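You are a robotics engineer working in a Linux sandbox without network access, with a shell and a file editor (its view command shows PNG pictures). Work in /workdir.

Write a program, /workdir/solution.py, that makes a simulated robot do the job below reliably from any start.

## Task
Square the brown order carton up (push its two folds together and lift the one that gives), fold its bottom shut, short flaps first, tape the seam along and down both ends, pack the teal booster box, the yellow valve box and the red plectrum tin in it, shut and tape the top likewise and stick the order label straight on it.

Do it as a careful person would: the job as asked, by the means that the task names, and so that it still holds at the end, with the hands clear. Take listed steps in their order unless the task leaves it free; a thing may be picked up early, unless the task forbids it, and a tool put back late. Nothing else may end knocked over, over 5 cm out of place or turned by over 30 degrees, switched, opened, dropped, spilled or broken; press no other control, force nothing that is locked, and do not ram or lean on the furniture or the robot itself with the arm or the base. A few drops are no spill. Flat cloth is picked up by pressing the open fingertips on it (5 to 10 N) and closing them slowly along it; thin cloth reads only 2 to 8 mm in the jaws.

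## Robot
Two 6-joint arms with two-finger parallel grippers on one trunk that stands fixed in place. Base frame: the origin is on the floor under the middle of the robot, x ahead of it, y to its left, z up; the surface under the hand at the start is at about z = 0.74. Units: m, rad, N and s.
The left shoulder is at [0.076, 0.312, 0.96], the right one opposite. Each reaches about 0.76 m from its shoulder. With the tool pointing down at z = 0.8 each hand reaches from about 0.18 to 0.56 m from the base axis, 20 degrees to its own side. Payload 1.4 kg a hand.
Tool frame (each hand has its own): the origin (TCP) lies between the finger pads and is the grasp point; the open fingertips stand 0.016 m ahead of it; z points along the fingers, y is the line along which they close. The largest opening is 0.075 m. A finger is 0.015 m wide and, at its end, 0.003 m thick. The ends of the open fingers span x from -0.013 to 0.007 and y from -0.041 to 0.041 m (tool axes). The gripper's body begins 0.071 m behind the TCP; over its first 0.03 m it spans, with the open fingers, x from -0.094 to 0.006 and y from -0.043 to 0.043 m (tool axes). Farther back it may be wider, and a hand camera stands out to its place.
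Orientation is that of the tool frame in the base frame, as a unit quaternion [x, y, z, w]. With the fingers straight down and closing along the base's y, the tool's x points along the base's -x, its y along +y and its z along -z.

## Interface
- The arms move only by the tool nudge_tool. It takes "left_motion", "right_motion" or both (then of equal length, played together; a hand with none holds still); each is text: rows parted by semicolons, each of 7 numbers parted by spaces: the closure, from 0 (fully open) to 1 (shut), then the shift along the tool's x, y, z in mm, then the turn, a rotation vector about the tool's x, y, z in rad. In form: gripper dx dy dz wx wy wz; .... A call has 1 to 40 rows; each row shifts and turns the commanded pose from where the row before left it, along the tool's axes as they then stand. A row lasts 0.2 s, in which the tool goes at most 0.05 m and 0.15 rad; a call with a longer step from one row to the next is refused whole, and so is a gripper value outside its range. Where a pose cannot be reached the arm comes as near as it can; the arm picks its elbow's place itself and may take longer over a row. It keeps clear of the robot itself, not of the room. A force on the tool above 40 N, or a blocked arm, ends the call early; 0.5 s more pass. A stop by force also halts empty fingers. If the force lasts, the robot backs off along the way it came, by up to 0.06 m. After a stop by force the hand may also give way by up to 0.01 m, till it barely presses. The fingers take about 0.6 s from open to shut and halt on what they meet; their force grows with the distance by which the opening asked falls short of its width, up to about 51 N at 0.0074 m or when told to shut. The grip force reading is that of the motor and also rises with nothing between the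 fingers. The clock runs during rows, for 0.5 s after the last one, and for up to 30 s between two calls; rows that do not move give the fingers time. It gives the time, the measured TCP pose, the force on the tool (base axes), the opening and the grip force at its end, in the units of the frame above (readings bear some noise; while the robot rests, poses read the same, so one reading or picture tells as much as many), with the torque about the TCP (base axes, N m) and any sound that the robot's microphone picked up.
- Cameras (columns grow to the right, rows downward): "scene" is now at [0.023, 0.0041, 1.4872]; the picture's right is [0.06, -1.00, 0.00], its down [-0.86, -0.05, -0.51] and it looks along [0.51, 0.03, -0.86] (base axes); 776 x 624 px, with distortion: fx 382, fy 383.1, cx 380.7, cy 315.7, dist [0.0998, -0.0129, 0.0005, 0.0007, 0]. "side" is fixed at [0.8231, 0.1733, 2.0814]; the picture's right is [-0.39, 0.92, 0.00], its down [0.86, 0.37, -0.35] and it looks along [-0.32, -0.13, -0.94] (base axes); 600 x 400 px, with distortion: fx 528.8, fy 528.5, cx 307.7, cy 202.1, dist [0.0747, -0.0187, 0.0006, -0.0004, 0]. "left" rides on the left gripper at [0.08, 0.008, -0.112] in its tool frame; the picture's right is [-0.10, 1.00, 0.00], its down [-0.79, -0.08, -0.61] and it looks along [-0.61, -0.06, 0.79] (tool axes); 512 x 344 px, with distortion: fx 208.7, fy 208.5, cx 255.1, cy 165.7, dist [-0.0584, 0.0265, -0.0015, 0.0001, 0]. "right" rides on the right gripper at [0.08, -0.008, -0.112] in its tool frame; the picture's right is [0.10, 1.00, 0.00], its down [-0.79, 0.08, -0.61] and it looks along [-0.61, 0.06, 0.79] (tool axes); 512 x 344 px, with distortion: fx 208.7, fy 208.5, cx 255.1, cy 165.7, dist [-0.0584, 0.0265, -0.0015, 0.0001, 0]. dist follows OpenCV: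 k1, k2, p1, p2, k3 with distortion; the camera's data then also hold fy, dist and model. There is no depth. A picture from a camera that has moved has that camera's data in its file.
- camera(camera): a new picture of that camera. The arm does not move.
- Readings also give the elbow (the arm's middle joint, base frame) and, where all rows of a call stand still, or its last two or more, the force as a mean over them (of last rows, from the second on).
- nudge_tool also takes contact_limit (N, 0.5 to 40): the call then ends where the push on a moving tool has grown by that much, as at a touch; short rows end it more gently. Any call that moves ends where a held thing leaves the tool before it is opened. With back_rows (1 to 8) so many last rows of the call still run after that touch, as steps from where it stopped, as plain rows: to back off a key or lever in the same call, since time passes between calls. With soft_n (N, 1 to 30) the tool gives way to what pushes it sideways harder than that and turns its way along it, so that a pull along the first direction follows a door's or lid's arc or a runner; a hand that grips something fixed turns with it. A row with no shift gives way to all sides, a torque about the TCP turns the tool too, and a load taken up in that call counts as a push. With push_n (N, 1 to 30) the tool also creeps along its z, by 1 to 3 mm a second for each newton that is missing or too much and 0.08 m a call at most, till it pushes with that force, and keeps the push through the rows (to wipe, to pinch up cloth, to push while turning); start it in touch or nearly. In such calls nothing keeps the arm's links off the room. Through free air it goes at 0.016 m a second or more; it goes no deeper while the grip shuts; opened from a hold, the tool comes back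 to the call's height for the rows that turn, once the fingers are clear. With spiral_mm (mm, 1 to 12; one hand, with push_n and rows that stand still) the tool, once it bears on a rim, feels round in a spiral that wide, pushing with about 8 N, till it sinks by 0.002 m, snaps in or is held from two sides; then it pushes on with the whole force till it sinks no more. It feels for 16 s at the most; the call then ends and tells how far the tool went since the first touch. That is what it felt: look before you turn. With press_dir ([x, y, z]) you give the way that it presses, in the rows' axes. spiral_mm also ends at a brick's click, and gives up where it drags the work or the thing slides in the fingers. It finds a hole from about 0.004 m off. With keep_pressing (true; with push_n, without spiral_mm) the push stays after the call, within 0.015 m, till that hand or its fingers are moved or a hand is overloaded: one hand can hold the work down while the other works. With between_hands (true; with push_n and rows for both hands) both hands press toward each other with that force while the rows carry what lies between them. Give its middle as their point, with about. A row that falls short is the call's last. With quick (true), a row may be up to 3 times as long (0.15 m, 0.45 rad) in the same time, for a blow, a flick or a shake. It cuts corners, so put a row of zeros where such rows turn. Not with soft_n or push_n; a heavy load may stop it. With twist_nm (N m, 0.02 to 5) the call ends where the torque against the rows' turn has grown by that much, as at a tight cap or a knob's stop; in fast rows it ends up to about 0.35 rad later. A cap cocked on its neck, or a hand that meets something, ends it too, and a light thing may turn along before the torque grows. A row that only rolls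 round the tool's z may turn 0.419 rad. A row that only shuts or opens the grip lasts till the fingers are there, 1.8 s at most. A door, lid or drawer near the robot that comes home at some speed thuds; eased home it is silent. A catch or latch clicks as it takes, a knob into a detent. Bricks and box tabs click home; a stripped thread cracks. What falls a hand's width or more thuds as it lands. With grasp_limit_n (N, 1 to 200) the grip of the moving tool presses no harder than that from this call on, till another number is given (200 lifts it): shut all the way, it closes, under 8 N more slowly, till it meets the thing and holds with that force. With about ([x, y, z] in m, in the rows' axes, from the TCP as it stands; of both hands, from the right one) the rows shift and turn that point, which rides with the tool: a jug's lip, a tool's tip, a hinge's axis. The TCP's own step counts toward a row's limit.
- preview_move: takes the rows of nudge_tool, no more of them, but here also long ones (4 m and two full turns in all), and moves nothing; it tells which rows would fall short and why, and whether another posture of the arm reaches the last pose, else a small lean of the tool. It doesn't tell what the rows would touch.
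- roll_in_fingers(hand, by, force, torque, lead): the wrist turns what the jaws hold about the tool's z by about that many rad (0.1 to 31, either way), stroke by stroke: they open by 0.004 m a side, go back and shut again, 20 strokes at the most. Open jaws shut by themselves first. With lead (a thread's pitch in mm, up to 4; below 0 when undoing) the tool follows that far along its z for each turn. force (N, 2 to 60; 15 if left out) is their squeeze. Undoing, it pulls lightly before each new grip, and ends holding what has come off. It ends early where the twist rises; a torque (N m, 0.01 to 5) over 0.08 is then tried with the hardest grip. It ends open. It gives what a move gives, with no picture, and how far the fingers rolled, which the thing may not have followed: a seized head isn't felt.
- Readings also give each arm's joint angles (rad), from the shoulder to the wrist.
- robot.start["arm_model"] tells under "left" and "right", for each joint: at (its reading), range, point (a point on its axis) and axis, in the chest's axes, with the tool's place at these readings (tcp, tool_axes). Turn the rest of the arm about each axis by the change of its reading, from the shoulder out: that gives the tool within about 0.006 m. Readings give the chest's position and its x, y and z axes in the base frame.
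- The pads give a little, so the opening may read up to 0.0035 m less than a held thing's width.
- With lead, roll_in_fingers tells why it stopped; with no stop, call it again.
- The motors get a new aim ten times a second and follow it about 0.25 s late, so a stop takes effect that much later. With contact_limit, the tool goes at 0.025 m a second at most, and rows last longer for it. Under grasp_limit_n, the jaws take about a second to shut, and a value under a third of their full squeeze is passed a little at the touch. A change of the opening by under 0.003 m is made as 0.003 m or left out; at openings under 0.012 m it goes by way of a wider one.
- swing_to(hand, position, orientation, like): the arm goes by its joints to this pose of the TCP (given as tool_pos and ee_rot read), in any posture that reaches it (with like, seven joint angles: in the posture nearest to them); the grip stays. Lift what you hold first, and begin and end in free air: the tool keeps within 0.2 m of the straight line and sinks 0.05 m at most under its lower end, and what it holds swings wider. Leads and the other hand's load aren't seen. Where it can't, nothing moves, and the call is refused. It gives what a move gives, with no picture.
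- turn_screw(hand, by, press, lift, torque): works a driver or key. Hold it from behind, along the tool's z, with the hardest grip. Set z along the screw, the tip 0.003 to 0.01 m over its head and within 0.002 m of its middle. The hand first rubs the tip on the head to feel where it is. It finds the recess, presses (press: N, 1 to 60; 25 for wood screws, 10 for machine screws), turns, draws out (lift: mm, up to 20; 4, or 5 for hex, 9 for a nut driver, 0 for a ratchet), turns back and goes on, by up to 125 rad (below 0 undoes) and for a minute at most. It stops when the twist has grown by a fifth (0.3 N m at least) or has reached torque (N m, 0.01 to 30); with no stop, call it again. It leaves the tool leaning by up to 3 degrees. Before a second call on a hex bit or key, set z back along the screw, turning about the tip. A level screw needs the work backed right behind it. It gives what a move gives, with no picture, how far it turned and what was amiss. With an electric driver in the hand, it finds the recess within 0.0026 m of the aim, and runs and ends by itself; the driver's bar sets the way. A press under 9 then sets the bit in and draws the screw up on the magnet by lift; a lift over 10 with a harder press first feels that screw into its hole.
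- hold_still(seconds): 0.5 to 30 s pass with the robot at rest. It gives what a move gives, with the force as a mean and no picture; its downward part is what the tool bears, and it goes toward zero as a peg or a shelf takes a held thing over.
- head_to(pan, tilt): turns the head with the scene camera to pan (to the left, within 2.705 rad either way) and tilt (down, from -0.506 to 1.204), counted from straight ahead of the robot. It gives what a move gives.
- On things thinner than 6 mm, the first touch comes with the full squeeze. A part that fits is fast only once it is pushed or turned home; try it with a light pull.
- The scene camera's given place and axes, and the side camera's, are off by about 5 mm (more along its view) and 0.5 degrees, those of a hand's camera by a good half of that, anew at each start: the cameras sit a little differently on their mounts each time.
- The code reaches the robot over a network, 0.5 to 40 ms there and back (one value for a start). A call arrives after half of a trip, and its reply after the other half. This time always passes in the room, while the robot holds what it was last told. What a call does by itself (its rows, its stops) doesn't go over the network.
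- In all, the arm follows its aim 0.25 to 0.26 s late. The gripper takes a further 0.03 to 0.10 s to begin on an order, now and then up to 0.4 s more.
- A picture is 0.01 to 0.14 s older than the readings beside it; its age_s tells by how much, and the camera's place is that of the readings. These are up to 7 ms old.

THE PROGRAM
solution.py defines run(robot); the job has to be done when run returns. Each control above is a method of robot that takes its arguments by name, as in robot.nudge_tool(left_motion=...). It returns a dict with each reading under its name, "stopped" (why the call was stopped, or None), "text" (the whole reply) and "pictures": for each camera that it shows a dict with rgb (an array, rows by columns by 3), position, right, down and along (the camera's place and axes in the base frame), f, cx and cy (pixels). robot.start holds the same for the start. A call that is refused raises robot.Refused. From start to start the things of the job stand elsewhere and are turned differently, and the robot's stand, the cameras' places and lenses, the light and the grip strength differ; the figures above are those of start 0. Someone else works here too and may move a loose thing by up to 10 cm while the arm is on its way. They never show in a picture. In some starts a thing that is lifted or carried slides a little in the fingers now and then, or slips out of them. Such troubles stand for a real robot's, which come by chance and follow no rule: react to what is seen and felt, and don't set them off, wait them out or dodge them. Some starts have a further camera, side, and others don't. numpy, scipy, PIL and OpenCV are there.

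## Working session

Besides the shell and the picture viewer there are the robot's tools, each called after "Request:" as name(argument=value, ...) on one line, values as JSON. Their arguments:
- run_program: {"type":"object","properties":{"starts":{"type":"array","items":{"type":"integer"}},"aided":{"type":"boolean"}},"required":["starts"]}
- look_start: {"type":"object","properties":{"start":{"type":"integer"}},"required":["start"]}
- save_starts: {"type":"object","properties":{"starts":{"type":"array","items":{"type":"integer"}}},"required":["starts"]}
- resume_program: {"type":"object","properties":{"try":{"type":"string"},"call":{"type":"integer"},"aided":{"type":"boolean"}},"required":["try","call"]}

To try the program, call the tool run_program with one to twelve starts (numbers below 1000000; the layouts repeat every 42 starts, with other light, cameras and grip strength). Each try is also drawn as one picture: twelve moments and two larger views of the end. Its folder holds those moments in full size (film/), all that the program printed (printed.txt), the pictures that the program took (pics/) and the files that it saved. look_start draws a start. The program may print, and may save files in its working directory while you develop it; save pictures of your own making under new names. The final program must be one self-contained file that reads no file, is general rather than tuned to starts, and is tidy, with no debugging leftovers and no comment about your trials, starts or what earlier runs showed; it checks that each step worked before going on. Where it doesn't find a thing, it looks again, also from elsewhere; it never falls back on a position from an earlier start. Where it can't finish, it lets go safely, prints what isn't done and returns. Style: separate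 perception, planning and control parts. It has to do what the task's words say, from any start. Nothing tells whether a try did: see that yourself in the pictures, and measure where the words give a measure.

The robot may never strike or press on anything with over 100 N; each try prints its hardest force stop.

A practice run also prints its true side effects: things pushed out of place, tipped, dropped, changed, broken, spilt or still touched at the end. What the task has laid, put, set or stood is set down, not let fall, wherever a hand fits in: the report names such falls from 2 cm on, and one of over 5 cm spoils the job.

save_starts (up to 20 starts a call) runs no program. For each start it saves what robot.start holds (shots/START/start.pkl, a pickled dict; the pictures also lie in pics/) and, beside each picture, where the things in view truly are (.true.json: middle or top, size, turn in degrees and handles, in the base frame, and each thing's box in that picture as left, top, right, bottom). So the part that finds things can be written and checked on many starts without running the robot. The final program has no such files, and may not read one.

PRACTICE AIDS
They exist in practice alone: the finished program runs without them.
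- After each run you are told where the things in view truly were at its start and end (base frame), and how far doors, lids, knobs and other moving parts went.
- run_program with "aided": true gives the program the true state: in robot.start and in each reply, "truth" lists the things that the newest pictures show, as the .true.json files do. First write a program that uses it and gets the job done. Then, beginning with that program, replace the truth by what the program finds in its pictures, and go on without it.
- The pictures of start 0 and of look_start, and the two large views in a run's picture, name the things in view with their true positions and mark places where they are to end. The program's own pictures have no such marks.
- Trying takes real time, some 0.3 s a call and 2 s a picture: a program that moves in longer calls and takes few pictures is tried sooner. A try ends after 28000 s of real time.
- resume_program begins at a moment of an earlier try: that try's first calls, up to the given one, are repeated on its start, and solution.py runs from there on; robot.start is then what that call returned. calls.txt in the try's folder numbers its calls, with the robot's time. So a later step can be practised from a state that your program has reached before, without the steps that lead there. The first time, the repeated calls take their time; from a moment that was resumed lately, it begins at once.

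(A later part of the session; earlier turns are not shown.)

```bash
cd /workdir; cat dev/plan.py dev/moves.py
```

```text
# ======================================================================================
# Planning: where the work is done
# ======================================================================================
GUN_OUTLINE = np.array([[x, y, 0] for x in np.arange(-0.06, 0.09, 0.02) for y in (-0.012, 0.012)]
                       + [ROLL + ROLL_RADIUS * heading(deg) for deg in range(0, 360, 20)]
                       + [[x, -0.046, 0] for x in np.arange(0.12, 0.25, 0.02)] + [[0.23, 0.0, 0], [0.2, 0.01, 0]])
FEEDER_OUTLINE = np.array([[x, y, 0] for x in np.linspace(-0.057, 0.085, 8) for y in np.linspace(-0.06, 0.06, 7)])
SWEEP = np.hypot(END, FLANK)


class Room:
    """The free part of the table: how far ahead it begins, and points round what stands on it."""

    def __init__(self, edge, clutter):
        self.edge, self.clutter = edge, clutter

    def plus(self, points):
        return Room(self.edge, np.vstack([self.clutter, points[:, :2]]))

    def gap(self, frame, low=(0, 0), high=(0, 0)):
        """From a rectangle in this frame to the nearest thing; below zero where they overlap."""
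        local = (self.clutter - frame[:2, 3]) @ frame[:2, :2]
        beyond = np.maximum(np.subtract(low, local), local - high)
        return (np.linalg.norm(np.maximum(beyond, 0), axis=1) + np.minimum(beyond.max(axis=1), 0)).min()

    def gap_to(self, points):
        return np.linalg.norm(self.clutter[:, None] - points[:, :2], axis=2).min()


def lack(*margins, wanted=0.025):
    """The cost of margins that are smaller than wanted."""
    return sum(max(0.0, 1 - margin / wanted) ** 2 for margin in margins)


def plan_work_spot(room):
    """Where the standing carton can be turned round, and taped by the right hand from its far end to its near one."""
    def cost(C):
        x, y = C[:2, 3]
        return (lack(room.gap(C) - SWEEP, room.gap(C, (END, -0.03), (END + 0.06, 0.03)), x - END - room.edge)
                + ((x - 0.43) / 0.06) ** 2 + ((y + 0.02) / 0.15) ** 2)

    return min((flat_pose(x, y, np.interp(x, (0.395, 0.415), (-40, -30)))
                for x in np.arange(0.395, 0.486, 0.005) for y in np.arange(-0.12, 0.081, 0.005)), key=cost)


def plan_blank_spot(room, blank):
    """Where the flat carton has room for a hand at either fold, and both are within easy reach."""
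    def cost(C):
        x, y = C[:2, 3]
        on_the_way = room.gap(blend(blank, C, 0.5), (-LENGTH / 2, -0.125), (LENGTH / 2 + WIDTH, 0.125))
        return (lack(room.gap(C, (-0.125, -0.125), (0.27, 0.125)), room.gap(C, (0.26, -0.05), (0.31, 0.05)),
                     x - 0.07 - room.edge, wanted=0.02) + lack(on_the_way, wanted=0.01)
                + ((x - 0.43) / 0.06) ** 2 + ((y - 0.06) / 0.2) ** 2 + ((yaw_of(C) + 90) / 15) ** 2)

    options = [flat_pose(x, y, deg) for x in np.arange(0.37, 0.491, 0.01) for y in np.arange(-0.12, 0.141, 0.01)
               for deg in range(-110, -69, 5)]
    best = min(options, key=cost)
    return blank if cost(blank) < cost(best) + 0.5 else best


def plan_parking(room, home, spot):
    """Where the gun lies crosswise, so that the right hand can take it either way round, clear of the carton."""
    def cost(G):
        outline = at(G, GUN_OUTLINE)
        margin = min(solve('right', shifted(G @ grip, up * Z))[1] for grip in (CARRY, TAPING) for up in (0, 0.08))
        from_carton = np.linalg.norm(outline[:, :2] - spot[:2, 3], axis=1).min() - SWEEP - 0.03
        return (lack(room.gap_to(outline), from_carton, at(G, ROLL)[0] - ROLL_RADIUS - room.edge) + 2 * lack(margin, wanted=0.2)
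                + (np.linalg.norm(at(G, ROLL) - at(home, ROLL)) / 0.1) ** 2)

    return min((pose(at(home, ROLL) + (dx, dy, 0) - turn(Z, deg) @ ROLL, turn(Z, deg)) for deg in range(40, 91, 5)
                for dx in np.arange(-0.12, 0.061, 0.02) for dy in np.arange(-0.06, 0.061, 0.02)), key=cost)


def gun_grip(along, tilt, way):
    """The tool's pose in the gun's frame, holding its handle."""
    return pose([along, 0, 0], axes([sin(tilt), 0, -cos(tilt)], y=way * Y))


CARRY, TAPING = gun_grip(0.03, 10, 1), gun_grip(0.035, 15, -1)


def plan_shift(room, C, spot):
    """How far the tube is to be slid to the right, so that it can lean over to the left and is then near the work spot."""
    for shift in np.arange(0, 0.1, 0.01):
        moved = C @ pose(shift * X)
        if room.gap(moved, (-0.165, -0.125), (-0.11, 0.125)) > 0 and moved[1, 3] < spot[1, 3] + 0.09:
            break
    return shift


def plan_crosswise(room, spot):
    """Where the right hand can stand the carton up, with a short flap towards either hand."""
    def cost(C):
        tool = standing_up(C, shifted(C, 0.01 * X), 1, 0)
        margin = min(solve('right', shifted(tool, up * Z))[1] for up in (0, 0.055))
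        front = at(C, corners((-END, -FLANK, 0), (END, FLANK, 0)))[:, 0].min()
        return (lack(room.gap(C, (-END, -FLANK), (END, FLANK)), front + 0.015 - room.edge, wanted=0.03) + 2 * lack(margin, wanted=0.2)
                + (np.linalg.norm(C[:2, 3] - spot[:2, 3] + (0.02, 0)) / 0.08) ** 2 + ((yaw_of(C) + 90) / 25) ** 2)

    return min((flat_pose(x, y, deg) for x in np.arange(0.37, 0.471, 0.01) for y in np.arange(-0.1, 0.081, 0.01)
                for deg in (-105, -100, -95, -90)), key=cost)


# ======================================================================================
# Planning: how the hands are held
# ======================================================================================
def resting(hand):
    """Drawn back to the side, out of the head camera's view of the table."""
    out = heading(-40 * side(hand))
    return pose(shoulder(hand) + 0.22 * out + 0.06 * Z, pointing(out, 70))


def leaning(towards, lean):
    """The tool pointing down with its tip swung this way, along which the jaws close."""
    return axes(sin(lean) * towards - cos(lean) * Z, x=np.cross(towards, Z))


def direction(C, local):
    return C[:3, :3] @ np.asarray(local, float)


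class Drag:
    """Slides the carton over the table under two fingertips."""

    def __init__(self, start, end, spots):
        self.start, self.end, self.spots = start, end, spots
        line = unit(direction(blend(start, end, 0.5), (spots['right'] - spots['left']) * (1, 1, 0)))
        self.R = {h: eased(h, [at(start, p), at(end, p) + 0.04 * Z, at(start, p) + 0.04 * Z], leaning(line, -20 * side(h)))
                  for h, p in spots.items()}

    def goals(self, done, press=0.0, pull=0.0, up=0.0):
        before, now, after = (blend(self.start, self.end, done + d) for d in (-0.01, 0, 0.01))
        ways = {h: at(after, p) - at(before, p) for h, p in self.spots.items()}
        longest = max(map(np.linalg.norm, ways.values()))
        return {h: touch(at(now, p) + up * Z, self.R[h], pull * ways[h] / longest - press * Z) for h, p in self.spots.items()}


class Squaring:
    """Raises the flat carton to a tube: the left tip stands against the left fold, the right hand takes the other.
    The carton only gives if the line of the push runs close by both folds, which depends on how the fingers lean."""
    WAYS = ((27, 12, 22), (23, 9, 27), (33, 15, 29))                # left and right lean, N
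    RAISE = ((50, 12), (65, 10), (80, 8))                           # degrees, N
    FLAT = 18                                                       # degrees, up to which it counts as flat
    STOP = NAIL - 0.003 * Y

    def __init__(self, C, way):
        self.C, self.along, self.way = C, C[:3, 0], way
        self.left = eased('left', [self.left_fold() + up * Z for up in (0, 0.025)], leaning(self.along, way[0]))
        self.start = ((2, 8), (12, 15), (12, way[2]))
        self.give = ((25, way[2] - 2), (35, way[2] - 6))

    @staticmethod
    def opening(angle):
        return float(np.interp(angle, (35, 80), (JAWS, 0.05)))

    def pad(self, angle):
        return NAIL - self.opening(angle) / 2 * Y - 0.004 * Z

    def right(self, angle):
        lean = np.interp(angle, (2, 12, 35, 65), (20, self.way[1], 16, 30))
        return eased('right', [self.corner(a) + 0.03 * Z for a in (0, angle)], leaning(self.along, -lean))

    def left_fold(self):
        return at(self.C, (-LENGTH / 2, 0, 0))

    def corner(self, angle):
        return at(self.C, (LENGTH / 2 + WIDTH * cos(angle), 0, BOARD + WIDTH * sin(angle)))

    def stop(self, push=0.0, press=0.0, back=0.0, up=0.0):
        return touch(self.left_fold() - back * self.along + up * Z, self.left, push * self.along - press * Z, self.STOP)

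    def beside(self, angle, back, up, press=0.0):
        return touch(self.corner(angle) + back * self.along + up * Z, self.right(angle), -press * Z, self.pad(angle))

    def push(self, angle, force, rise):
        line = unit(self.corner(angle) - self.left_fold() - BOARD * Z)
        return {'left': self.stop(force * line @ self.along, 4),
                'right': touch(self.corner(angle) + rise * Z, self.right(angle), -force * line, self.pad(angle))}

    def straddle(self, angle, press=0.0, torque=0.4):
        """The right hand astride the upper right corner, one tip on the top and one on the wall."""
        up, over = cos(angle) * self.along + sin(angle) * Z, cos(angle) * Z - sin(angle) * self.along
        pitch, outer = max(55, angle / 2), NAIL - self.opening(angle) / 2 * Y
        below = self.opening(angle) * cos(pitch) / sin(angle)
        place = self.corner(angle) - below * up - BOARD * over
        R = eased('right', place, leaning(self.along, pitch - 90), outer, margin=0.15)
        return Goal(pose(place - R @ outer, R), torque / (WIDTH - below / 2) * over - press * Z)


def standing_up(tube, end, done, lift):
    """The right hand's pose while it tips the tube onto its far end, holding the upper flap at the near end."""
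    floor = blend(tube, end, done)
    R = floor[:3, :3] @ turn(X, -90 * done)
    middle = floor[:3, 3] + (np.abs(R[2]) @ (END, HEIGHT / 2 + FLAP, FLANK) + lift) * Z
    bent = turn(X, 15 * done - 25)
    grip = pose((0, -HEIGHT / 2, FLANK - BOARD / 2) - 0.052 * bent[:, 1], bent @ axes(cos(58) * Y - sin(58) * X, y=-Z))
    return pose(middle, R) @ grip


ENDS = {'left': -X, 'right': X}
FLANKS = {'left': Y, 'right': -Y}


def on_flap(C, level, out, angle, along, off=0.0):
    """A place on the outer face of the flap on this side, folded in by this angle, and that face's normal."""
    hinge = at(C, out * (END - BOARD / 2, FLANK - BOARD / 2, 0) + level * Z)
    out = direction(C, out)
    normal = sin(angle) * Z + cos(angle) * out
    return hinge + along * (cos(angle) * Z - sin(angle) * out) + (BOARD / 2 + off) * normal, normal


def press_short_flaps(C, level, angle, force=0.0, off=0.0):
    pitch, along = np.interp(angle, (0, 25, 100, 140), (50, 55, 62, 72)), np.interp(angle, (75, 125), (0.055, 0.045))
    goals = {}
    for hand, out in ENDS.items():
        place, normal = on_flap(C, level, out, angle, along, off)
        goals[hand] = touch(place, eased(hand, place, pointing(-direction(C, out), pitch), margin=0.15), -force * normal)
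    return goals


class LongFlap:
    """One hand folds the long flap on its side, the other stands against the opposite side, just above its hinge if
    the flap there is still upright. Each pushes along the line from its wrist to its tip, in which the arm is stiffest."""
    PUSHES = ((8, 5.5), (18, 6.5), (30, 7), (42, 7.5), (55, 8), (70, 8.5), (82, 9), (90, 11))     # degrees, N

    def __init__(self, C, level, hand, other_angle):
        self.C, self.level, self.hand, self.other = C, level, hand, other_hand(hand)
        self.stop = 0.015 if other_angle < 12 else -0.017
        self.inward = {h: -direction(C, out) for h, out in FLANKS.items()}
        self.play = dict.fromkeys(HANDS, 0.0)

    def _press(self, hand, angle, along, force, off):
        place = on_flap(self.C, self.level, FLANKS[hand], angle, along, off)[0] + self.play[hand] * self.inward[hand]
        normal, facing = (on_flap(self.C, self.level, FLANKS[hand], a, 0)[1] for a in (0.92 * angle, np.clip(angle - 10, 15, 65)))
        R = axes(sin(13) * self.C[:3, 0] - cos(13) * facing, x=-self.C[:3, 0])
        return touch(place, eased(hand, place, R, margin=0.15, axis=R[:, 1]), -force * normal)

    def walls(self, force=0.0, off=0.0, up=-0.02):
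        return {h: self._press(h, 0, up, force, off) for h in HANDS}

    def goals(self, angle, force=0.0, off=0.0, shift=0.0):
        flap = self._press(self.hand, angle, np.interp(angle, (0, 30, 90), (0.054, 0.058, 0.052)), force, off)
        return {self.hand: flap.shifted(shift * self.inward[self.hand]),
                self.other: self._press(self.other, 0, self.stop, force * cos(0.92 * angle), off)}


def flap_pinch(C, level):
    """The left hand's grip on the long flap nearest to the right hand."""
    return pose(on_flap(C, level, -Y, 0, 0.052, -BOARD / 2)[0], pointing(C[:3, 0], 45 if level == BOTTOM_UP else 60))


class Lane:
    """The tape's way over the carton: s runs along the seam towards the robot, z up from the carton's top."""
    WALL, TOP = END + ROLLER_RADIUS, ROLLER_RADIUS                   # of the roller's middle
    FLEX = 0.0011                                                    # m / N that the roller yields unread

    def __init__(self, C, level):
        self.travel, self.across = -C[:3, 0], -C[:3, 1]
        self.top, self.grip = at(C, (level + BOARD / 2) * Z), TAPING
        self.ahead = self.drift = 0.0

    def place(self, s, z, aside=0.0):
        return self.top + s * self.travel + aside * self.across + z * Z

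    def gun(self, s, z, lean, forward=0.0, up=0.0, aside=0.0):
        """The roller at this place, the gun standing on it and leaning towards the robot."""
        R = axes(self.across, x=-sin(lean) * self.travel - cos(lean) * Z)
        place = self.place(s + self.ahead, z, aside - self.drift)
        return Goal(pose(place - R @ ROLLER, R) @ self.grip, forward * self.travel + up * Z, at(inv(self.grip), ROLLER))

    def roller(self, tool):
        """Its s, its z, and how far it is to the side."""
        place = at(tool @ inv(self.grip), ROLLER) - self.top
        return place @ self.travel - self.ahead, place[2], place @ self.across

    def over_both_flaps(self, z, press=0.0, aside=0.0):
        return touch(self.place(0.05, z, aside), pointing(-self.travel, 60), -press * Z)

    def beside_the_tape(self, z, press=0.0):
        R = eased('left', self.place(0, 0, -0.062), pointing(turn(Z, 40) @ self.across, 48), axis=Z)
        return touch(self.place(0, z, -0.062), R, -press * Z)


class Flip:
    """Turns the carton end over end: it is lifted between two fingertips near its lower far end, and swings round."""
    RISE = ((-0.025, 0.082), (-0.005, 0.13), (0.01, 0.16), (0.005, 0.19))      # towards the robot, up
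    SINK = ((0.005, 0.172), (0.02, 0.155), (0.04, 0.13), (0.06, 0.105))

    def __init__(self, C):
        self.C, self.R = C, {}
        self.inward = {h: -direction(C, out) for h, out in FLANKS.items()}
        self.play = dict.fromkeys(HANDS, 0.0)
        for hand, inward in self.inward.items():
            places = [self.place(hand, s, z, off) for s, z in self.RISE + self.SINK for off in (0, 0.02)]
            options = [axes(cos(pitch) * turn(Z, -side(hand) * swivel) @ inward - sin(pitch) * Z, x=-C[:3, 0] - 0.4 * Z)
                       for swivel in range(-15, 31, 3) for pitch in range(9, 25, 3)]
            self.R[hand] = min(options, key=lambda R: np.degrees(np.arccos(R[:, 2] @ inward)) + 150 * max(0, 0.2 - reach(hand, places, R)))

    def place(self, hand, s, z, off):
        return at(self.C, (FLANK + off - self.play[hand]) * FLANKS[hand] + (-s, 0, z))

    def clasp(self, s, z, force=0.0, off=0.0):
        return {h: touch(self.place(h, s, z, off), self.R[h], force * (0.1 * Z + self.inward[h])) for h in HANDS}

    def walls(self, force=0.0, off=0.0):
        return self.clasp(*self.RISE[0], force, off)

    def clear(self, s):
        places = {h: self.place(h, s, 0.2, 0.05) for h in HANDS}
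        return {h: touch(p, eased(h, p, self.R[h], margin=0.15, axis=Z)) for h, p in places.items()}


def tilted(along, tilt, lean):
    """The tool pointing down with its x along this line, its tip swung that way by tilt and to the left by lean."""
    return turn(along, lean) @ pointing(along, 90 - tilt)


class Packing:
    """The left hand takes an item across its width and sets it on the carton's floor. The hand is nearly as long as
    the carton, so an item that goes to an end is held off its middle."""
    PLACES = {'teal booster box': (0.0, 0.0, 1, 0),               # the grip along the item and along the carton, row, tilt
              'yellow valve box': (0.037, -0.005, -1, 0),
              'red plectrum tin': (-0.022, 0.038, -1, 25)}

    def __init__(self, name, item, C, manner=None):
        self.C, self.size = C, ITEMS[name]
        off_middle, self.s, self.row, tilt = self.PLACES[name]
        self.tilt = next((deg for deg in range(tilt, 45) if solve('left', self._tool(self.s, 1, 0.05, deg))[1] > 0.06), 45)
        height = self.size[2] / 2 + 0.016 - min(0.022, self.size[2] - 0.005)

        def pick(way, tilt, lean):
            along = way * item[:3, 0]
            return pose(item[:3, 3] + off_middle * along + height * Z, tilted(along, self.tilt + tilt, lean))

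        def cost(option):
            margin = min(solve('left', shifted(pick(*option), up * Z))[1] for up in (0, 0.06))
            return abs(option[1]) + 1.5 * abs(option[2]) + 500 * max(0, 0.1 - margin)

        way, tilt, _ = self.manner = manner or min(itertools.product((1, -1), range(-30, 31, 3), range(-21, 22, 3)), key=cost)
        self.pick = pick(*self.manner)
        self.held = inv(pick(way, tilt, 0)) @ pose(item[:3, 3], axes(Z, x=way * item[:3, 0]))

    def _tool(self, s, aside, z, tilt):
        lateral = aside * self.row * (WIDTH / 2 - self.size[1] / 2 - 0.016)
        return pose(at(self.C, (s, lateral, z)), tilted(self.C[:3, 0], tilt, 12 * aside * self.row))

    def _holding(self, s, aside, z):
        """With the item's lowest corner at this height."""
        for tilt in range(self.tilt, 60):
            T = self._tool(s, aside, z, tilt)
            T = shifted(T, (T[2, 3] - at(T @ self.held, corners(-self.size / 2, self.size / 2))[:, 2].min()) * Z)
            if solve('left', T)[1] > 0.05:
                break
        return T

    def way_in(self):
        entry = np.clip(self.s, 0.005, 0.033)
        return [self._holding(*stage) for stage in ((entry, 0, UPRIGHT + FLAP + 0.025), (entry, 0, 0.14), (entry, 0.3, 0.09),
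                                                    (self.s, 1, 0.06), (self.s, 1, FLOOR))]

    def raised(self, height):
        """Above the tray."""
        place = self.pick[:3, 3] * (1, 1, 0) + height * Z
        return pose(place, eased('left', place, self.pick[:3, :3], ZERO))


def looking_into(C):
    place = at(C, (0.02, 0, UPRIGHT + FLAP + 0.06))
    return pose(place, eased('left', place, tilted(C[:3, 0], -10, 0), ZERO))


HAND_BALLS = np.array([[x, y, -0.085, 0.026] for x in (-0.07, -0.02) for y in (-0.022, 0.022)]       # middle, radius
                      + [[-0.028, 0, -0.04, 0.026], [-0.008, 0, -0.005, 0.012], [-0.044, 0, -0.125, 0.033],
                         [-0.044, 0, -0.166, 0.04], [0.08, 0, -0.112, 0.02], [0.035, 0, -0.125, 0.012]])


def gap_to_shut_carton(tool, C):
    local = at(inv(C) @ tool, HAND_BALLS[:, :3])
    beyond = np.maximum(np.abs(local - (0, 0, UPRIGHT / 2)) - (END, FLANK, UPRIGHT / 2 + BOARD), 0)
    return (np.linalg.norm(beyond, axis=1) - HAND_BALLS[:, 3]).min()


class Labelling:
    """The right hand pinches the end of the label that stands out from its feeder, peels it upward and lays it on the
    carton far end first. The left hand presses it on."""
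    BITE, FREE = 0.012, 0.1                                          # of the label in the jaws, and ahead of them
    PEEL = ((0.002, 0.015, 30), (0.008, 0.035, 40), (0.018, 0.06, 45), (0.03, 0.09, 45), (0.03, 0.13, 35))
    MIDDLE = np.array([0.0, -0.028, UPRIGHT + BOARD / 2])

    def __init__(self, label, C, roll, swivel):
        self.label, self.C, self.roll, self.swivel = label, C, roll, swivel

    def _grip(self, frame, place, pitch):
        R = turn(Y, pitch - 27) @ turn(Z, self.swivel) @ axes(cos(27) * X - sin(27) * Z, x=self.roll * Y)
        return touch(at(frame, place), frame[:3, :3] @ R).T

    def pinch(self, ahead=0.0, up=0.0, pitch=27):
        return self._grip(self.label, (self.BITE - LABEL[0] / 2 + ahead, 0, up), pitch)

    def way_to_pinch(self):
        T = self.pinch()
        return [shifted(T, up * Z - back * T[:3, 2]) for back, up in ((0.05, 0.07), (0.04, 0), (0, 0))]

    def lay(self, slope, up=0.0, back=0.0):
        far_end = self.MIDDLE + LABEL[0] / 2 * X
        return self._grip(self.C, far_end + self.FREE * (sin(slope) * Z - cos(slope) * X) + (-back, 0, up), 30)

    def press(self, along, force=0.0, up=0.0, across=0.0):
        R = eased('left', at(self.C, self.MIDDLE + [[-0.05, 0, 0], [0.05, 0, 0.05]]), pointing(direction(self.C, heading(-70)), 38), axis=Z)
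        return touch(at(self.C, self.MIDDLE + (along, across, up)), R, -force * Z)

    def cost(self):
        way = self.way_to_pinch()
        margin = min(solve('right', T)[1] for T in way + [self.pinch(*self.PEEL[3]), self.lay(42, 0.02), self.lay(4, back=0.04)])
        gap = min(gap_to_shut_carton(T, self.C) for T in way)
        return 3 * lack(margin, wanted=0.15) + 3 * lack(gap) + (self.swivel / 15) ** 2


def plan_labelling(room, label, C):
    """How to take the label, and where the carton has to stand to be out of that hand's way and within its reach."""
    def cost(spot):
        distance, angle = apart(C, spot)
        gaps = [room.gap(blend(C, spot, f), (-END, -FLANK), (END, FLANK)) for f in (0.5, 1)]
        front = at(spot, corners((-END, -FLANK, 0), (END, FLANK, 0)))[:, 0].min()
        return lack(*gaps, front + 0.04 - room.edge, wanted=0.02) + 0.3 * (distance > 0) + (distance / 0.12) ** 2 + (angle / 60) ** 2

    spots = [flat_pose(x, y, deg) for x in np.arange(0.34, 0.5, 0.02) for y in np.arange(-0.12, 0.13, 0.02) for deg in range(-40, 31, 10)]
    best, least = None, np.inf
    for price, spot in sorted(((cost(spot), spot) for spot in [C] + spots), key=lambda pair: pair[0]):
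        if price >= least:
            break
        for roll, swivel in itertools.product((1, -1), (0, -12, 12, -24, 24)):
            plan = Labelling(label, spot, roll, swivel)
            total = price + plan.cost() if price + (swivel / 15) ** 2 < least else np.inf
            if total < least:
                best, least = plan, total
    return best


def plan_packing_spot(room, C):
    """Near where the carton stands, but so that the left hand can reach straight down into it."""
    def cost(spot):
        margin = solve('left', pose(at(spot, (0, -0.04, 0.05)), tilted(spot[:3, 0], 3, -12)))[1]
        front = at(spot, corners((-END, -FLANK, 0), (END, FLANK, 0)))[:, 0].min()
        return (lack(room.gap(spot, (-END, -FLANK), (END, FLANK)), front + 0.04 - room.edge) + 2 * lack(margin, wanted=0.12)
                + (apart(C, spot)[0] / 0.12) ** 2 + (apart(C, spot)[1] / 40) ** 2)

    best = min((flat_pose(x, y, deg) for x in np.arange(0.35, 0.49, 0.01) for y in np.arange(-0.08, 0.1, 0.01)
                for deg in range(-50, -9, 10)), key=cost)
    return C if cost(C) < cost(best) + 0.5 else best
```

```bash
cd /workdir; cat dev/steps.py
```

```text
# ======================================================================================
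# Control
# ======================================================================================
class Job:
    """Each step looks, plans, acts and checks its result. One that fails its check is begun anew."""
    TRIES = 3

    def __init__(self, robot):
        self.arms = Arms(robot)
        self.eyes = Eyes(robot, self.arms)
        self.room = self.spot = self.crosswise = self.parking = None
        self.carton = self.flaps = self.gun = self.gun_home = self.gun_grip = None
        self.level, self.openings_tried, self.lifted = BOTTOM_UP, 0, set()

    def steps(self):
        def shutting(end):
            return [('folding the short flaps of the ' + end, self.fold_short_flaps),
                    ('folding the long flaps of the ' + end, self.fold_long_flaps), ('taping the ' + end, self.tape)]

        return [('finding the things', self.survey), ('squaring the carton up', self.square_up),
                ('standing the carton on end', self.stand_up), *shutting('bottom'), ('turning the carton over', self.turn_over),
                *[('packing the ' + name, functools.partial(self.pack, name)) for name in Packing.PLACES], *shutting('top'),
                ('putting the tape gun back', self.put_gun_back), ('sticking the label on', self.stick_label)]

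    def attempt(self, step):
        for tries_left in reversed(range(self.TRIES)):
            try:
                return step()
            except Failed as trouble:
                say('RETRY', self.arms.state['t'], trouble)
                self.let_go()
                if not tries_left:
                    raise

    def let_go(self):
        """Lifts both hands clear from wherever they are, and lays the gun down if it is still held."""
        arms = self.arms
        arms.relax()
        if self.gun_grip is not None and arms.width('right') < 0.012:
            self.gun_grip, arms.load['right'] = None, NO_LOAD
        free = HANDS if self.gun_grip is None else ('left',)
        with contextlib.suppress(Failed):
            arms.opening.update({h: min(JAWS, arms.width(h) + 0.015) for h in free})
            arms.move(rest=3, **{h: arms.pose(h) for h in HANDS})
        for hand in HANDS:
            with contextlib.suppress(Failed):
                T, point = arms.pose(hand), NAIL if hand in free else at(inv(self.gun_grip), ROLLER)
                above = shifted(T, max(0.0, CLEAR - at(T, point)[2]) * Z)
                arms.move(step=0.02, **{hand: pose(above[:3, 3], eased(hand, above[:3, 3], T[:3, :3], ZERO))})
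        with contextlib.suppress(Failed):
            self.withdraw(*free)
            if self.gun_grip is not None:
                self.park_gun()

    def withdraw(self, *hands):
        self.arms.relax()
        self.arms.swing(**{h: resting(h) for h in hands or HANDS})
        for hand in hands or HANDS:
            if not near(self.arms.pose(hand), resting(hand), 0.012, 4):
                say('lost aim', hand, apart(self.arms.pose(hand), resting(hand)))
                self.arms.find_aim(hand)

    def approach_carton(self, **goals):
        check(self.arms.swing(**goals), 'the hands cannot get to the carton')
        check(not self.eyes.carton_has_moved(), 'the carton was moved')

    def look_at_carton(self, expected=None):
        self.carton, self.flaps = self.eyes.carton(self.level, yaw_of(self.carton if expected is None else expected))

    def survey(self):
        self.withdraw()
        self.eyes.calibrate()
        self.gun_home = self.gun = self.eyes.gun()
        self.room = self.eyes.room().plus(at(self.eyes.label(), FEEDER_OUTLINE))
        self.carton, _ = self.eyes.tube()
        self.spot = plan_work_spot(self.crowded_room())
        self.crosswise = plan_crosswise(self.crowded_room(), self.spot)
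        self.parking = plan_parking(self.room, self.gun_home, self.spot)
        say('spot', self.spot[:2, 3], yaw_of(self.spot), 'crosswise', self.crosswise[:2, 3], yaw_of(self.crosswise))

    def crowded_room(self):
        return self.room.plus(at(self.gun, GUN_OUTLINE))

    # ---------------------------------------------------------------- setting the carton up
    def drag(self, target, spots, pull, press):
        arms, drag = self.arms, Drag(self.carton, target, spots)
        arms.opening.update(left=0, right=0)
        self.approach_carton(**drag.goals(0, up=0.07))
        arms.both([drag.goals(0, up=0.012)], step=0.02)
        arms.both([drag.goals(0, press=2), drag.goals(0, press)], step=0.008)
        arms.both([drag.goals(done, press, pull) for done in np.linspace(0, 1, 7)], step=0.01, rest=1)
        arms.both([drag.goals(1, press=3), drag.goals(1, up=0.01), drag.goals(1, up=0.07)], step=0.02)
        self.withdraw()

    def straighten_blank(self):
        for _ in range(3):
            target = plan_blank_spot(self.crowded_room(), self.carton)
            if near(self.carton, target, 0.008, 3):
                return
            self.drag(target, {'left': np.array([-0.05, 0, 0.0105]), 'right': np.array([0.19, 0, 0.0135])}, 1.8, 5)
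            self.carton, _ = self.eyes.tube()

    def push_folds(self, plan, stages, rise):
        """Tells how far apart the two hands end."""
        for angle, force in stages:
            self.arms.opening['right'] = plan.opening(angle)
            self.arms.both([plan.push(angle, force, rise)], step=0.008, rest=1)
            peek(angle)
        return np.linalg.norm(self.arms.tip('right', plan.pad(angle)) - self.arms.tip('left', plan.STOP))

    def raise_tube(self, plan, angle):
        """Pushes the folds together and lifts the right one."""
        arms = self.arms
        arms.opening.update(left=0, right=plan.opening(angle))
        self.approach_carton(left=plan.stop(back=0.014, up=0.09), right=plan.beside(angle, 0.02, 0.09))
        arms.move(left=plan.stop(back=0.014, up=0.015), right=plan.beside(angle, 0.02, 0.015), step=0.02)
        if angle > plan.FLAT:
            arms.move(left=[plan.stop(press=1, back=0.014), plan.stop(3, 4)], right=plan.beside(angle, 0.02, 0), step=0.008)
            self.push_folds(plan, [(angle, 3)] + [stage for stage in plan.give + plan.RAISE if stage[0] > angle], 0.0)
            return
        arms.move(left=plan.stop(press=1, back=0.014), right=plan.beside(2, 0.02, -0.003, press=2.5), step=0.008, rest=1)
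        rise = arms.miss('right', plan.pad(0))[2]
        arms.move(left=plan.stop(3, 4), right=[plan.beside(2, 0.02, rise + 0.002), plan.beside(2, 0, rise)], step=0.008)
        span = self.push_folds(plan, plan.start, rise)
        shrunk = span - self.push_folds(plan, plan.give, rise) if span > 0.33 else 0.0
        say('rise', rise, 'span', span, 'shrunk', shrunk)
        if shrunk < 0.005:
            self.push_folds(plan, plan.start[1::-1], rise)
            arms.move(left=[plan.stop(2, 2), plan.stop(back=0.012, up=0.004)],
                      right=[plan.beside(2, 0.004, rise), plan.beside(2, 0.018, rise + 0.003)], step=0.01)
            raise Failed('the flat carton does not open')
        self.push_folds(plan, plan.RAISE, rise)

    def square_up(self):
        arms, way = self.arms, Squaring.WAYS[self.openings_tried % len(Squaring.WAYS)]
        self.carton, angle = self.eyes.tube()
        if angle <= Squaring.FLAT:
            self.straighten_blank()
        self.openings_tried += 1
        plan = Squaring(self.carton, way)
        self.raise_tube(plan, min(angle, 75))
        arms.move(left=plan.stop(3, 4), right=plan.straddle(90, press=2), step=0.008)
        peek('straddle')
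        shift = plan_shift(self.crowded_room(), self.carton, self.spot)
        if shift:
            say('shift', shift)
            arms.move(left=plan.stop(2, up=0.015), step=0.01)
            plan = Squaring(self.carton @ pose(shift * X), way)
            arms.move(left=plan.stop(4, up=0.015), right=plan.straddle(90), step=0.01)
        arms.move(right=plan.straddle(95, press=6), step=0.01)
        arms.move(left=[plan.stop(back=0.02, up=0.025), plan.stop(back=0.14, up=0.2)])
        arms.move(right=[plan.straddle(angle, press=5) for angle in (110, 125, 135)], step=0.01)
        peek('over')
        arms.wait(9)
        arms.move(right=[plan.straddle(angle, torque=0.1).shifted(0.012 * Z) for angle in (125, 110, 95)], step=0.01)
        arms.shift(right=0.05 * (Z + plan.along), step=0.02)
        self.withdraw()
        self.carton, angle = self.eyes.tube()
        check(angle > 78, 'the carton did not stay square')

    def stand_up(self):
        arms = self.arms
        if self.eyes.carton_stands():
            return self.look_at_carton(self.crosswise)
        self.carton, _ = self.eyes.tube()
        tube, end = self.carton, shifted(self.crosswise, 0.01 * X)
        before = shifted(standing_up(tube, end, 0, 0), -0.012 * Z)
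        arms.opening['right'] = JAWS
        self.approach_carton(right=shifted(before, 0.06 * Z - 0.07 * tube[:3, 1]))
        arms.move(right=[shifted(before, -0.06 * tube[:3, 1]), before], step=0.015)
        arms.opening['right'] = 0
        arms.move(right=standing_up(tube, end, 0, 0), step=0.004, rest=2)
        say('width', arms.width('right'))
        check(arms.width('right') > PINCHED, 'the hand missed the flap')
        arms.move(right=[standing_up(tube, end, done, 0.015) for done in np.linspace(0.1, 1, 10)], step=0.025, spin=0.1)
        arms.move(right=standing_up(tube, end, 1, -0.004), step=0.008)
        arms.jaws(right=0.04)
        arms.shift(right=0.055 * Z, step=0.015)
        self.withdraw('right')
        self.look_at_carton(self.crosswise)

    def turn_carton(self, target, within=0.012):
        """By the flap, with the left hand. What a small move is seen to miss is allowed for in the next."""
        arms, lift, aim = self.arms, 0.003 * Z * (self.level == BOTTOM_UP), target
        self.look_at_carton()
        for _ in range(3):
            if near(self.carton, target, within, 5):
                return
            small = near(self.carton, target, 0.04, 15)
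            way = [flap_pinch(blend(self.carton, aim, done), self.level) for done in np.linspace(0, 1, 8)]
            arms.opening['left'] = 0.05
            self.approach_carton(left=shifted(way[0], 0.08 * Z))
            arms.move(left=way[0], step=0.015)
            arms.jaws(left=0, rest=2)
            check(arms.width('left') > PINCHED, 'the hand missed the flap')
            arms.move(left=[shifted(T, lift) for T in way], step=0.02, spin=0.08)
            arms.strive(left=way[-1], rounds=2)
            peek('turned')
            arms.relax()
            arms.jaws(left=0.05)
            arms.shift(left=0.08 * Z)
            self.withdraw('left')
            self.look_at_carton(target)
            if small and near(self.carton, target, 0.04, 15):
                aim = target @ inv(self.carton) @ aim
        check(near(self.carton, target, 0.04, 12), 'the carton could not be brought to its place')

    # ---------------------------------------------------------------- shutting an end
    def fold_short_flaps(self):
        arms = self.arms
        self.turn_carton(self.crosswise, within=0.025)
        deepest = 140 if self.level == BOTTOM_UP else 120

        def press(angle, force=0.0, off=0.0):
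            return press_short_flaps(self.carton, self.level, angle, force, off)

        arms.opening.update(left=0.04, right=0.04)
        clear = {h: goal.shifted(0.05 * Z) for h, goal in press(0, off=0.04).items()}
        self.approach_carton(**clear)
        arms.both([press(0, off=0.03)])
        arms.both([press(0, 3), press(25, 3)], step=0.008)
        arms.both([press(50, 3), press(75, 3), press(100, 5), press(deepest, 6)], step=0.01)
        peek('deep')
        arms.wait(8)
        arms.both([press(90, off=0.005), press(70, off=0.05)], step=0.015)
        arms.move(**clear)
        self.withdraw()
        self.look_at_carton()
        check(min(self.flaps['ends'].values()) > 55, 'a short flap did not stay folded')

    def fold_long_flaps(self):
        if self.flaps['flanks']['right'] < 15:
            self.turn_carton(self.spot)
        self.arms.opening.update(left=0, right=0)
        for hand in ('right', 'left'):
            self.look_at_carton()
            if self.flaps['flanks'][hand] < 40:
                self.fold_long_flap(hand)
                self.look_at_carton()
                check(self.flaps['flanks'][hand] > 40, 'a long flap did not stay folded')

    def feel_walls(self, plan):
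        """The fingertips are not quite where they are read: clasping the carton tells by how much."""
        self.arms.both([plan.walls(off=0.02)], step=0.02)
        self.arms.both([plan.walls(4, off=-0.006)], step=0.008, rest=2)
        for hand in HANDS:
            plan.play[hand] += self.arms.miss(hand) @ plan.inward[hand] + 0.006
        say('play', *plan.play.values())

    def fold_long_flap(self, hand):
        arms, plan = self.arms, LongFlap(self.carton, self.level, hand, self.flaps['flanks'][other_hand(hand)])
        clear = plan.walls(off=0.055, up=0.08)
        self.approach_carton(**clear)
        self.feel_walls(plan)
        arms.both([plan.walls(off=0.014), plan.goals(0, off=0.014), plan.goals(0, 1)], step=0.012)
        shift = 0.0
        for angle, force in plan.PUSHES:
            arms.both([plan.goals(angle, force, shift=shift)], step=0.008, rest=1)
            shift = arms.miss(plan.other) @ plan.inward[hand]
            fpeek(angle, plan)
        arms.wait(9)
        arms.both([plan.goals(65, off=0.005, shift=shift), plan.goals(35, off=0.03)], step=0.015)
        arms.move(**clear)
        self.withdraw()

    # ---------------------------------------------------------------- the tape gun
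    def take_gun(self, grip):
        arms = self.arms
        self.gun = self.eyes.gun()
        arms.opening['right'] = 0.06
        arms.swing(right=shifted(self.gun @ grip, 0.09 * Z))
        seen = self.eyes.gun_at_hand(self.gun)
        arms.move(right=[shifted(seen @ grip, 0.04 * Z), seen @ grip], step=0.02, rest=1)
        arms.jaws(right=0, rest=2)
        say('width', arms.width('right'))
        check(0.018 < arms.width('right') < 0.028, 'the hand missed the tape gun')
        self.gun_grip, arms.load['right'] = grip, (GUN_WEIGHT, at(inv(grip), GUN_BALANCE))

    def lay_gun(self, target):
        arms, tool = self.arms, target @ self.gun_grip
        arms.move(right=shifted(tool, 0.025 * Z), step=0.02, spin=0.08)
        arms.move(right=tool, step=0.008)
        self.gun, self.gun_grip, arms.load['right'] = target, None, NO_LOAD
        arms.move(right=tool, rest=1)
        arms.jaws(right=0.06)
        arms.shift(right=0.1 * Z)
        self.withdraw('right')
        self.gun = self.eyes.gun()

    def move_gun(self, target):
        self.take_gun(CARRY)
        self.arms.move(right=shifted(self.arms.goal['right'].T, 0.025 * Z), step=0.015)
        self.lay_gun(target)

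    def park_gun(self):
        self.arms.swing(right=shifted(self.parking @ self.gun_grip, self.level * Z), step=0.025)
        self.lay_gun(self.parking)

    def put_gun_back(self):
        self.move_gun(self.gun_home)
        check(near(self.gun, self.gun_home, 0.03, 15), 'the tape gun is not back in its place')

    def roll(self, lane, *stages):
        """Moves the roller on, steers it back towards the seam, and tells its s and z."""
        self.arms.move(right=[lane.gun(*stage) for stage in stages], step=0.008, spin=0.05, rest=1)
        s, z, aside = lane.roller(self.arms.pose('right'))
        lane.drift = np.clip(lane.drift + 0.5 * aside, -0.015, 0.015)
        gpeek('%.3f %.3f' % stages[-1][:2], lane)
        return s, z

    def tape_far_end(self, lane):
        """Up the wall and over the rim. The roller must not leave the card for long, so it feels its way over."""
        self.roll(lane, (-lane.WALL - 0.025, 0.0, 3), (-lane.WALL - 0.025, -TAIL, 3))
        s, _ = self.roll(lane, (-lane.WALL, -TAIL, 2, 2), (-lane.WALL, -TAIL, 2, 6))
        lane.ahead = s + lane.WALL - 6 * lane.FLEX
        say('ahead', lane.ahead)
        self.roll(lane, (-lane.WALL, -0.035, 2, 6, 1))
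        self.roll(lane, (-lane.WALL, -0.014, 2, 5, 1))
        for z in np.arange(-0.006, 0.025, 0.004):
            s, _ = self.roll(lane, (-lane.WALL, z, 2, 1.6))
            if s > -lane.WALL + 0.01:
                break
        self.roll(lane, (max(s, -END + 0.01), lane.TOP, 4, 0, -5))
        self.roll(lane, (-0.035, lane.TOP, 8, 0, -6))

    def tape_near_end(self, lane):
        """Over the rim, leaning so that the blade stays clear, and down the wall."""
        self.roll(lane, (0.01, lane.TOP, 24, 0, -6))
        self.roll(lane, (0.05, lane.TOP, 40, 0, -6))
        _, level = self.roll(lane, (0.085, lane.TOP, 53, 0, -6))
        for s in np.arange(END - 0.01, END + 0.03, 0.005):
            _, z = self.roll(lane, (s, lane.TOP, 55, 0, -3.5))
            if z < level - 0.009:
                break
        self.roll(lane, (lane.WALL, min(z, -0.004), 56, -4.5))
        self.roll(lane, (lane.WALL, -0.04, 56, -4.5, -1))
        self.roll(lane, (lane.WALL, -TAIL - 0.02, 56, -4.5, -1))

    def cut_tape(self, lane):
        """Raising the gun brings its blade against the tape."""
        self.arms.sounds.clear()
        for lean in (46, 38, 30, 22):
            self.roll(lane, (lane.WALL, -TAIL - 0.02, lean, -4))
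            if 'snap' in self.arms.sounds:
                break
        self.arms.move(right=lane.gun(lane.WALL + 0.025, -TAIL, 32), step=0.012)

    def tape(self):
        arms = self.arms
        if not near(self.gun, self.parking, 0.04, 10):
            self.move_gun(self.parking)
        self.look_at_carton()
        self.take_gun(TAPING)
        lane = Lane(self.carton, self.level)
        arms.move(right=shifted(arms.goal['right'].T, (self.level + 0.03) * Z), step=0.02)
        arms.opening['left'] = 0.065
        self.approach_carton(left=lane.over_both_flaps(0.08), right=lane.gun(-0.16, 0.03, 20, aside=0.12), step=0.025)
        arms.move(left=[lane.over_both_flaps(0.035, 4), lane.over_both_flaps(0.015, 10), lane.over_both_flaps(0, 16)], step=0.008)
        arms.move(right=lane.gun(-0.15, 0.04, 3), step=0.015, rest=2)
        lane.grip = inv(self.eyes.held_gun(arms.pose('right') @ inv(TAPING))) @ arms.pose('right')
        arms.sounds.clear()
        self.tape_far_end(lane)
        taken = 'rip' in arms.sounds
        arms.move(left=[lane.over_both_flaps(0, 8), lane.over_both_flaps(0.015), lane.over_both_flaps(0.025, aside=-0.03)], step=0.01)
        arms.opening['left'] = 0
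        arms.move(left=[lane.over_both_flaps(0.03, aside=-0.11), lane.beside_the_tape(0.03)])
        arms.move(left=[lane.beside_the_tape(0.005), lane.beside_the_tape(0, 18)], step=0.01)
        self.tape_near_end(lane)
        whole = taken and 'snap' not in arms.sounds
        self.cut_tape(lane)
        arms.move(left=[lane.beside_the_tape(0), lane.beside_the_tape(0.04), lane.beside_the_tape(0.07).shifted(-0.08 * lane.across)], step=0.02)
        self.withdraw('left')
        arms.move(right=[lane.gun(lane.WALL + 0.025, 0.05, 25), lane.gun(-0.03, 0.06, 25, aside=0.13)], step=0.02)
        self.park_gun()
        self.look_at_carton()
        check(whole, 'the tape tore')
        check(self.eyes.seam_is_taped(self.carton, self.level), 'the tape does not cover the seam')

    # ---------------------------------------------------------------- turning over and packing
    def turn_over(self):
        arms = self.arms
        if not self.eyes.carton_is_upright(yaw_of(self.carton)):
            self.look_at_carton()
            plan = Flip(self.carton)
            arms.opening.update(left=0, right=0)
            self.approach_carton(**plan.clear(plan.RISE[0][0]))
            arms.both([plan.walls(off=0.04)], step=0.02)
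            self.feel_walls(plan)
            for s, z in plan.RISE:
                arms.both([plan.clasp(s, z, 4.5)], step=0.008, rest=1)
                peek('rise')
            arms.wait(1.5)
            for s, z in plan.SINK:
                arms.both([plan.clasp(s, z, 4.5)], step=0.008, rest=1)
                peek('sink')
            arms.both([plan.clasp(*plan.SINK[-1], off=0.03)], step=0.012)
            arms.both([plan.clear(plan.SINK[-1][0])])
            self.withdraw()
            check(self.eyes.carton_is_upright(yaw_of(self.carton)), 'the carton did not swing round')
        self.level = UPRIGHT
        self.look_at_carton()

    def reach_for(self, name):
        """Brings the left hand over the item and plans its grip by the hand's own camera."""
        arms, item = self.arms, self.eyes.item(name, self.gun)
        plan = Packing(name, item, self.carton)
        arms.opening['left'] = min(JAWS, plan.size[1] + 0.028)
        arms.swing(left=plan.raised(plan.pick[2, 3] + 0.1))
        arms.move(left=shifted(plan.pick, 0.06 * Z), step=0.02, rest=1)
        return Packing(name, self.eyes.item_at_hand(name, item), self.carton, plan.manner)

    def is_packed(self, name):
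        self.arms.swing(left=looking_into(self.carton))
        inside = self.eyes.item_is_inside(name, self.carton)
        ipeek()
        self.withdraw('left')
        return inside

    def pack(self, name):
        arms = self.arms
        self.look_at_carton()
        if name in self.lifted and self.is_packed(name):
            return
        self.turn_carton(plan_packing_spot(self.crowded_room(), self.carton), within=0.02)
        plan = self.reach_for(name)
        way = plan.way_in()
        arms.move(left=[shifted(plan.pick, 0.035 * Z), plan.pick], step=0.012, rest=1)
        arms.jaws(left=0, rest=2)
        width = arms.width('left')
        say(name, 'width', width, 'tilt', plan.tilt, plan.manner[1:], arms.miss('left'))
        check(abs(width - plan.size[1:]).min() < 0.007, 'the hand missed the ' + name)
        self.lifted.add(name)
        arms.load['left'] = (1.0, plan.held[:3, 3])
        try:
            arms.move(left=shifted(plan.pick, 0.06 * Z), step=0.015)
            arms.move(left=plan.raised(way[0][2, 3]))
            self.approach_carton(left=way[0])
            arms.move(left=way[1:3], step=0.02)
            arms.move(left=way[3:], step=0.01, rest=1)
            peek('down')
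        except Failed:
            if arms.width('left') > width - 0.01:
                self.take_back(plan, way[0][2, 3])
            raise
        finally:
            arms.load['left'] = NO_LOAD
        arms.jaws(left=width + 0.012, rest=2)
        arms.move(left=way[-2::-1], step=0.02)
        check(self.is_packed(name), 'the %s is not in the carton' % name)

    def take_back(self, plan, height):
        """Sets the held item down where it came from."""
        T = self.arms.pose('left')
        self.arms.move(left=shifted(T, (height - T[2, 3]) * Z), step=0.02)
        self.arms.swing(left=plan.raised(height))
        self.arms.move(left=[shifted(plan.pick, 0.05 * Z), plan.pick], step=0.015)

    # ---------------------------------------------------------------- the label
    def stick_label(self):
        arms, label = self.arms, self.eyes.label()
        self.look_at_carton()
        plan = plan_labelling(self.crowded_room(), label, self.carton)
        say('plan', plan.C[:2, 3], yaw_of(plan.C), plan.roll, plan.swivel, plan.cost())
        for _ in range(2):
            if not near(self.carton, plan.C, 0.012, 4):
                top = UPRIGHT + BOARD / 2
                self.drag(plan.C, {'left': np.array([-0.07, 0.05, top]), 'right': np.array([0.05, -0.05, top])}, 2.5, 7)
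                self.look_at_carton(plan.C)
        plan.C, way = self.carton, plan.way_to_pinch()
        arms.opening.update(left=0, right=0.04)
        arms.swing(right=way[0])
        arms.move(right=way[1], step=0.012, rest=1)
        plan.label = pose(self.eyes.label_at_hand(label)[:3, 3], label[:3, :3])
        arms.strive(right=plan.pinch(), within=0.002, rounds=2)
        arms.jaws(right=0, rest=2)
        peek('pinch')
        say('width', arms.width('right'))
        arms.move(right=[plan.pinch(*stage) for stage in plan.PEEL], step=0.006)
        arms.relax()
        check(self.eyes.label_is_gone(plan.label), 'the hand missed the label')
        arms.swing(right=plan.lay(42, 0.04), step=0.02)
        ipeek('right')
        ipeek('scene')
        arms.move(right=[plan.lay(slope) for slope in (42, 30, 18, 8, 4)], step=0.006, rest=1)
        arms.swing(left=plan.press(0.01, up=0.05))
        arms.move(left=[plan.press(0.01, up=0.01), plan.press(0.01, 6)], step=0.01, rest=1)
        arms.jaws(right=0.012, rest=2)
        arms.move(right=plan.lay(4, 0.012, 0.04), step=0.005)
        arms.move(right=plan.lay(4, 0.08, 0.06))
        self.withdraw('right')
        arms.move(left=[plan.press(along, 5) for along in (0.05, -0.055)], step=0.012, rest=1)
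        arms.move(left=[plan.press(-0.055), plan.press(-0.055, up=0.07)])
        self.withdraw()
        ipeek('scene')
        self.look_at_carton()
        say('label', yaw_of(self.eyes.label_on(self.carton)))
```

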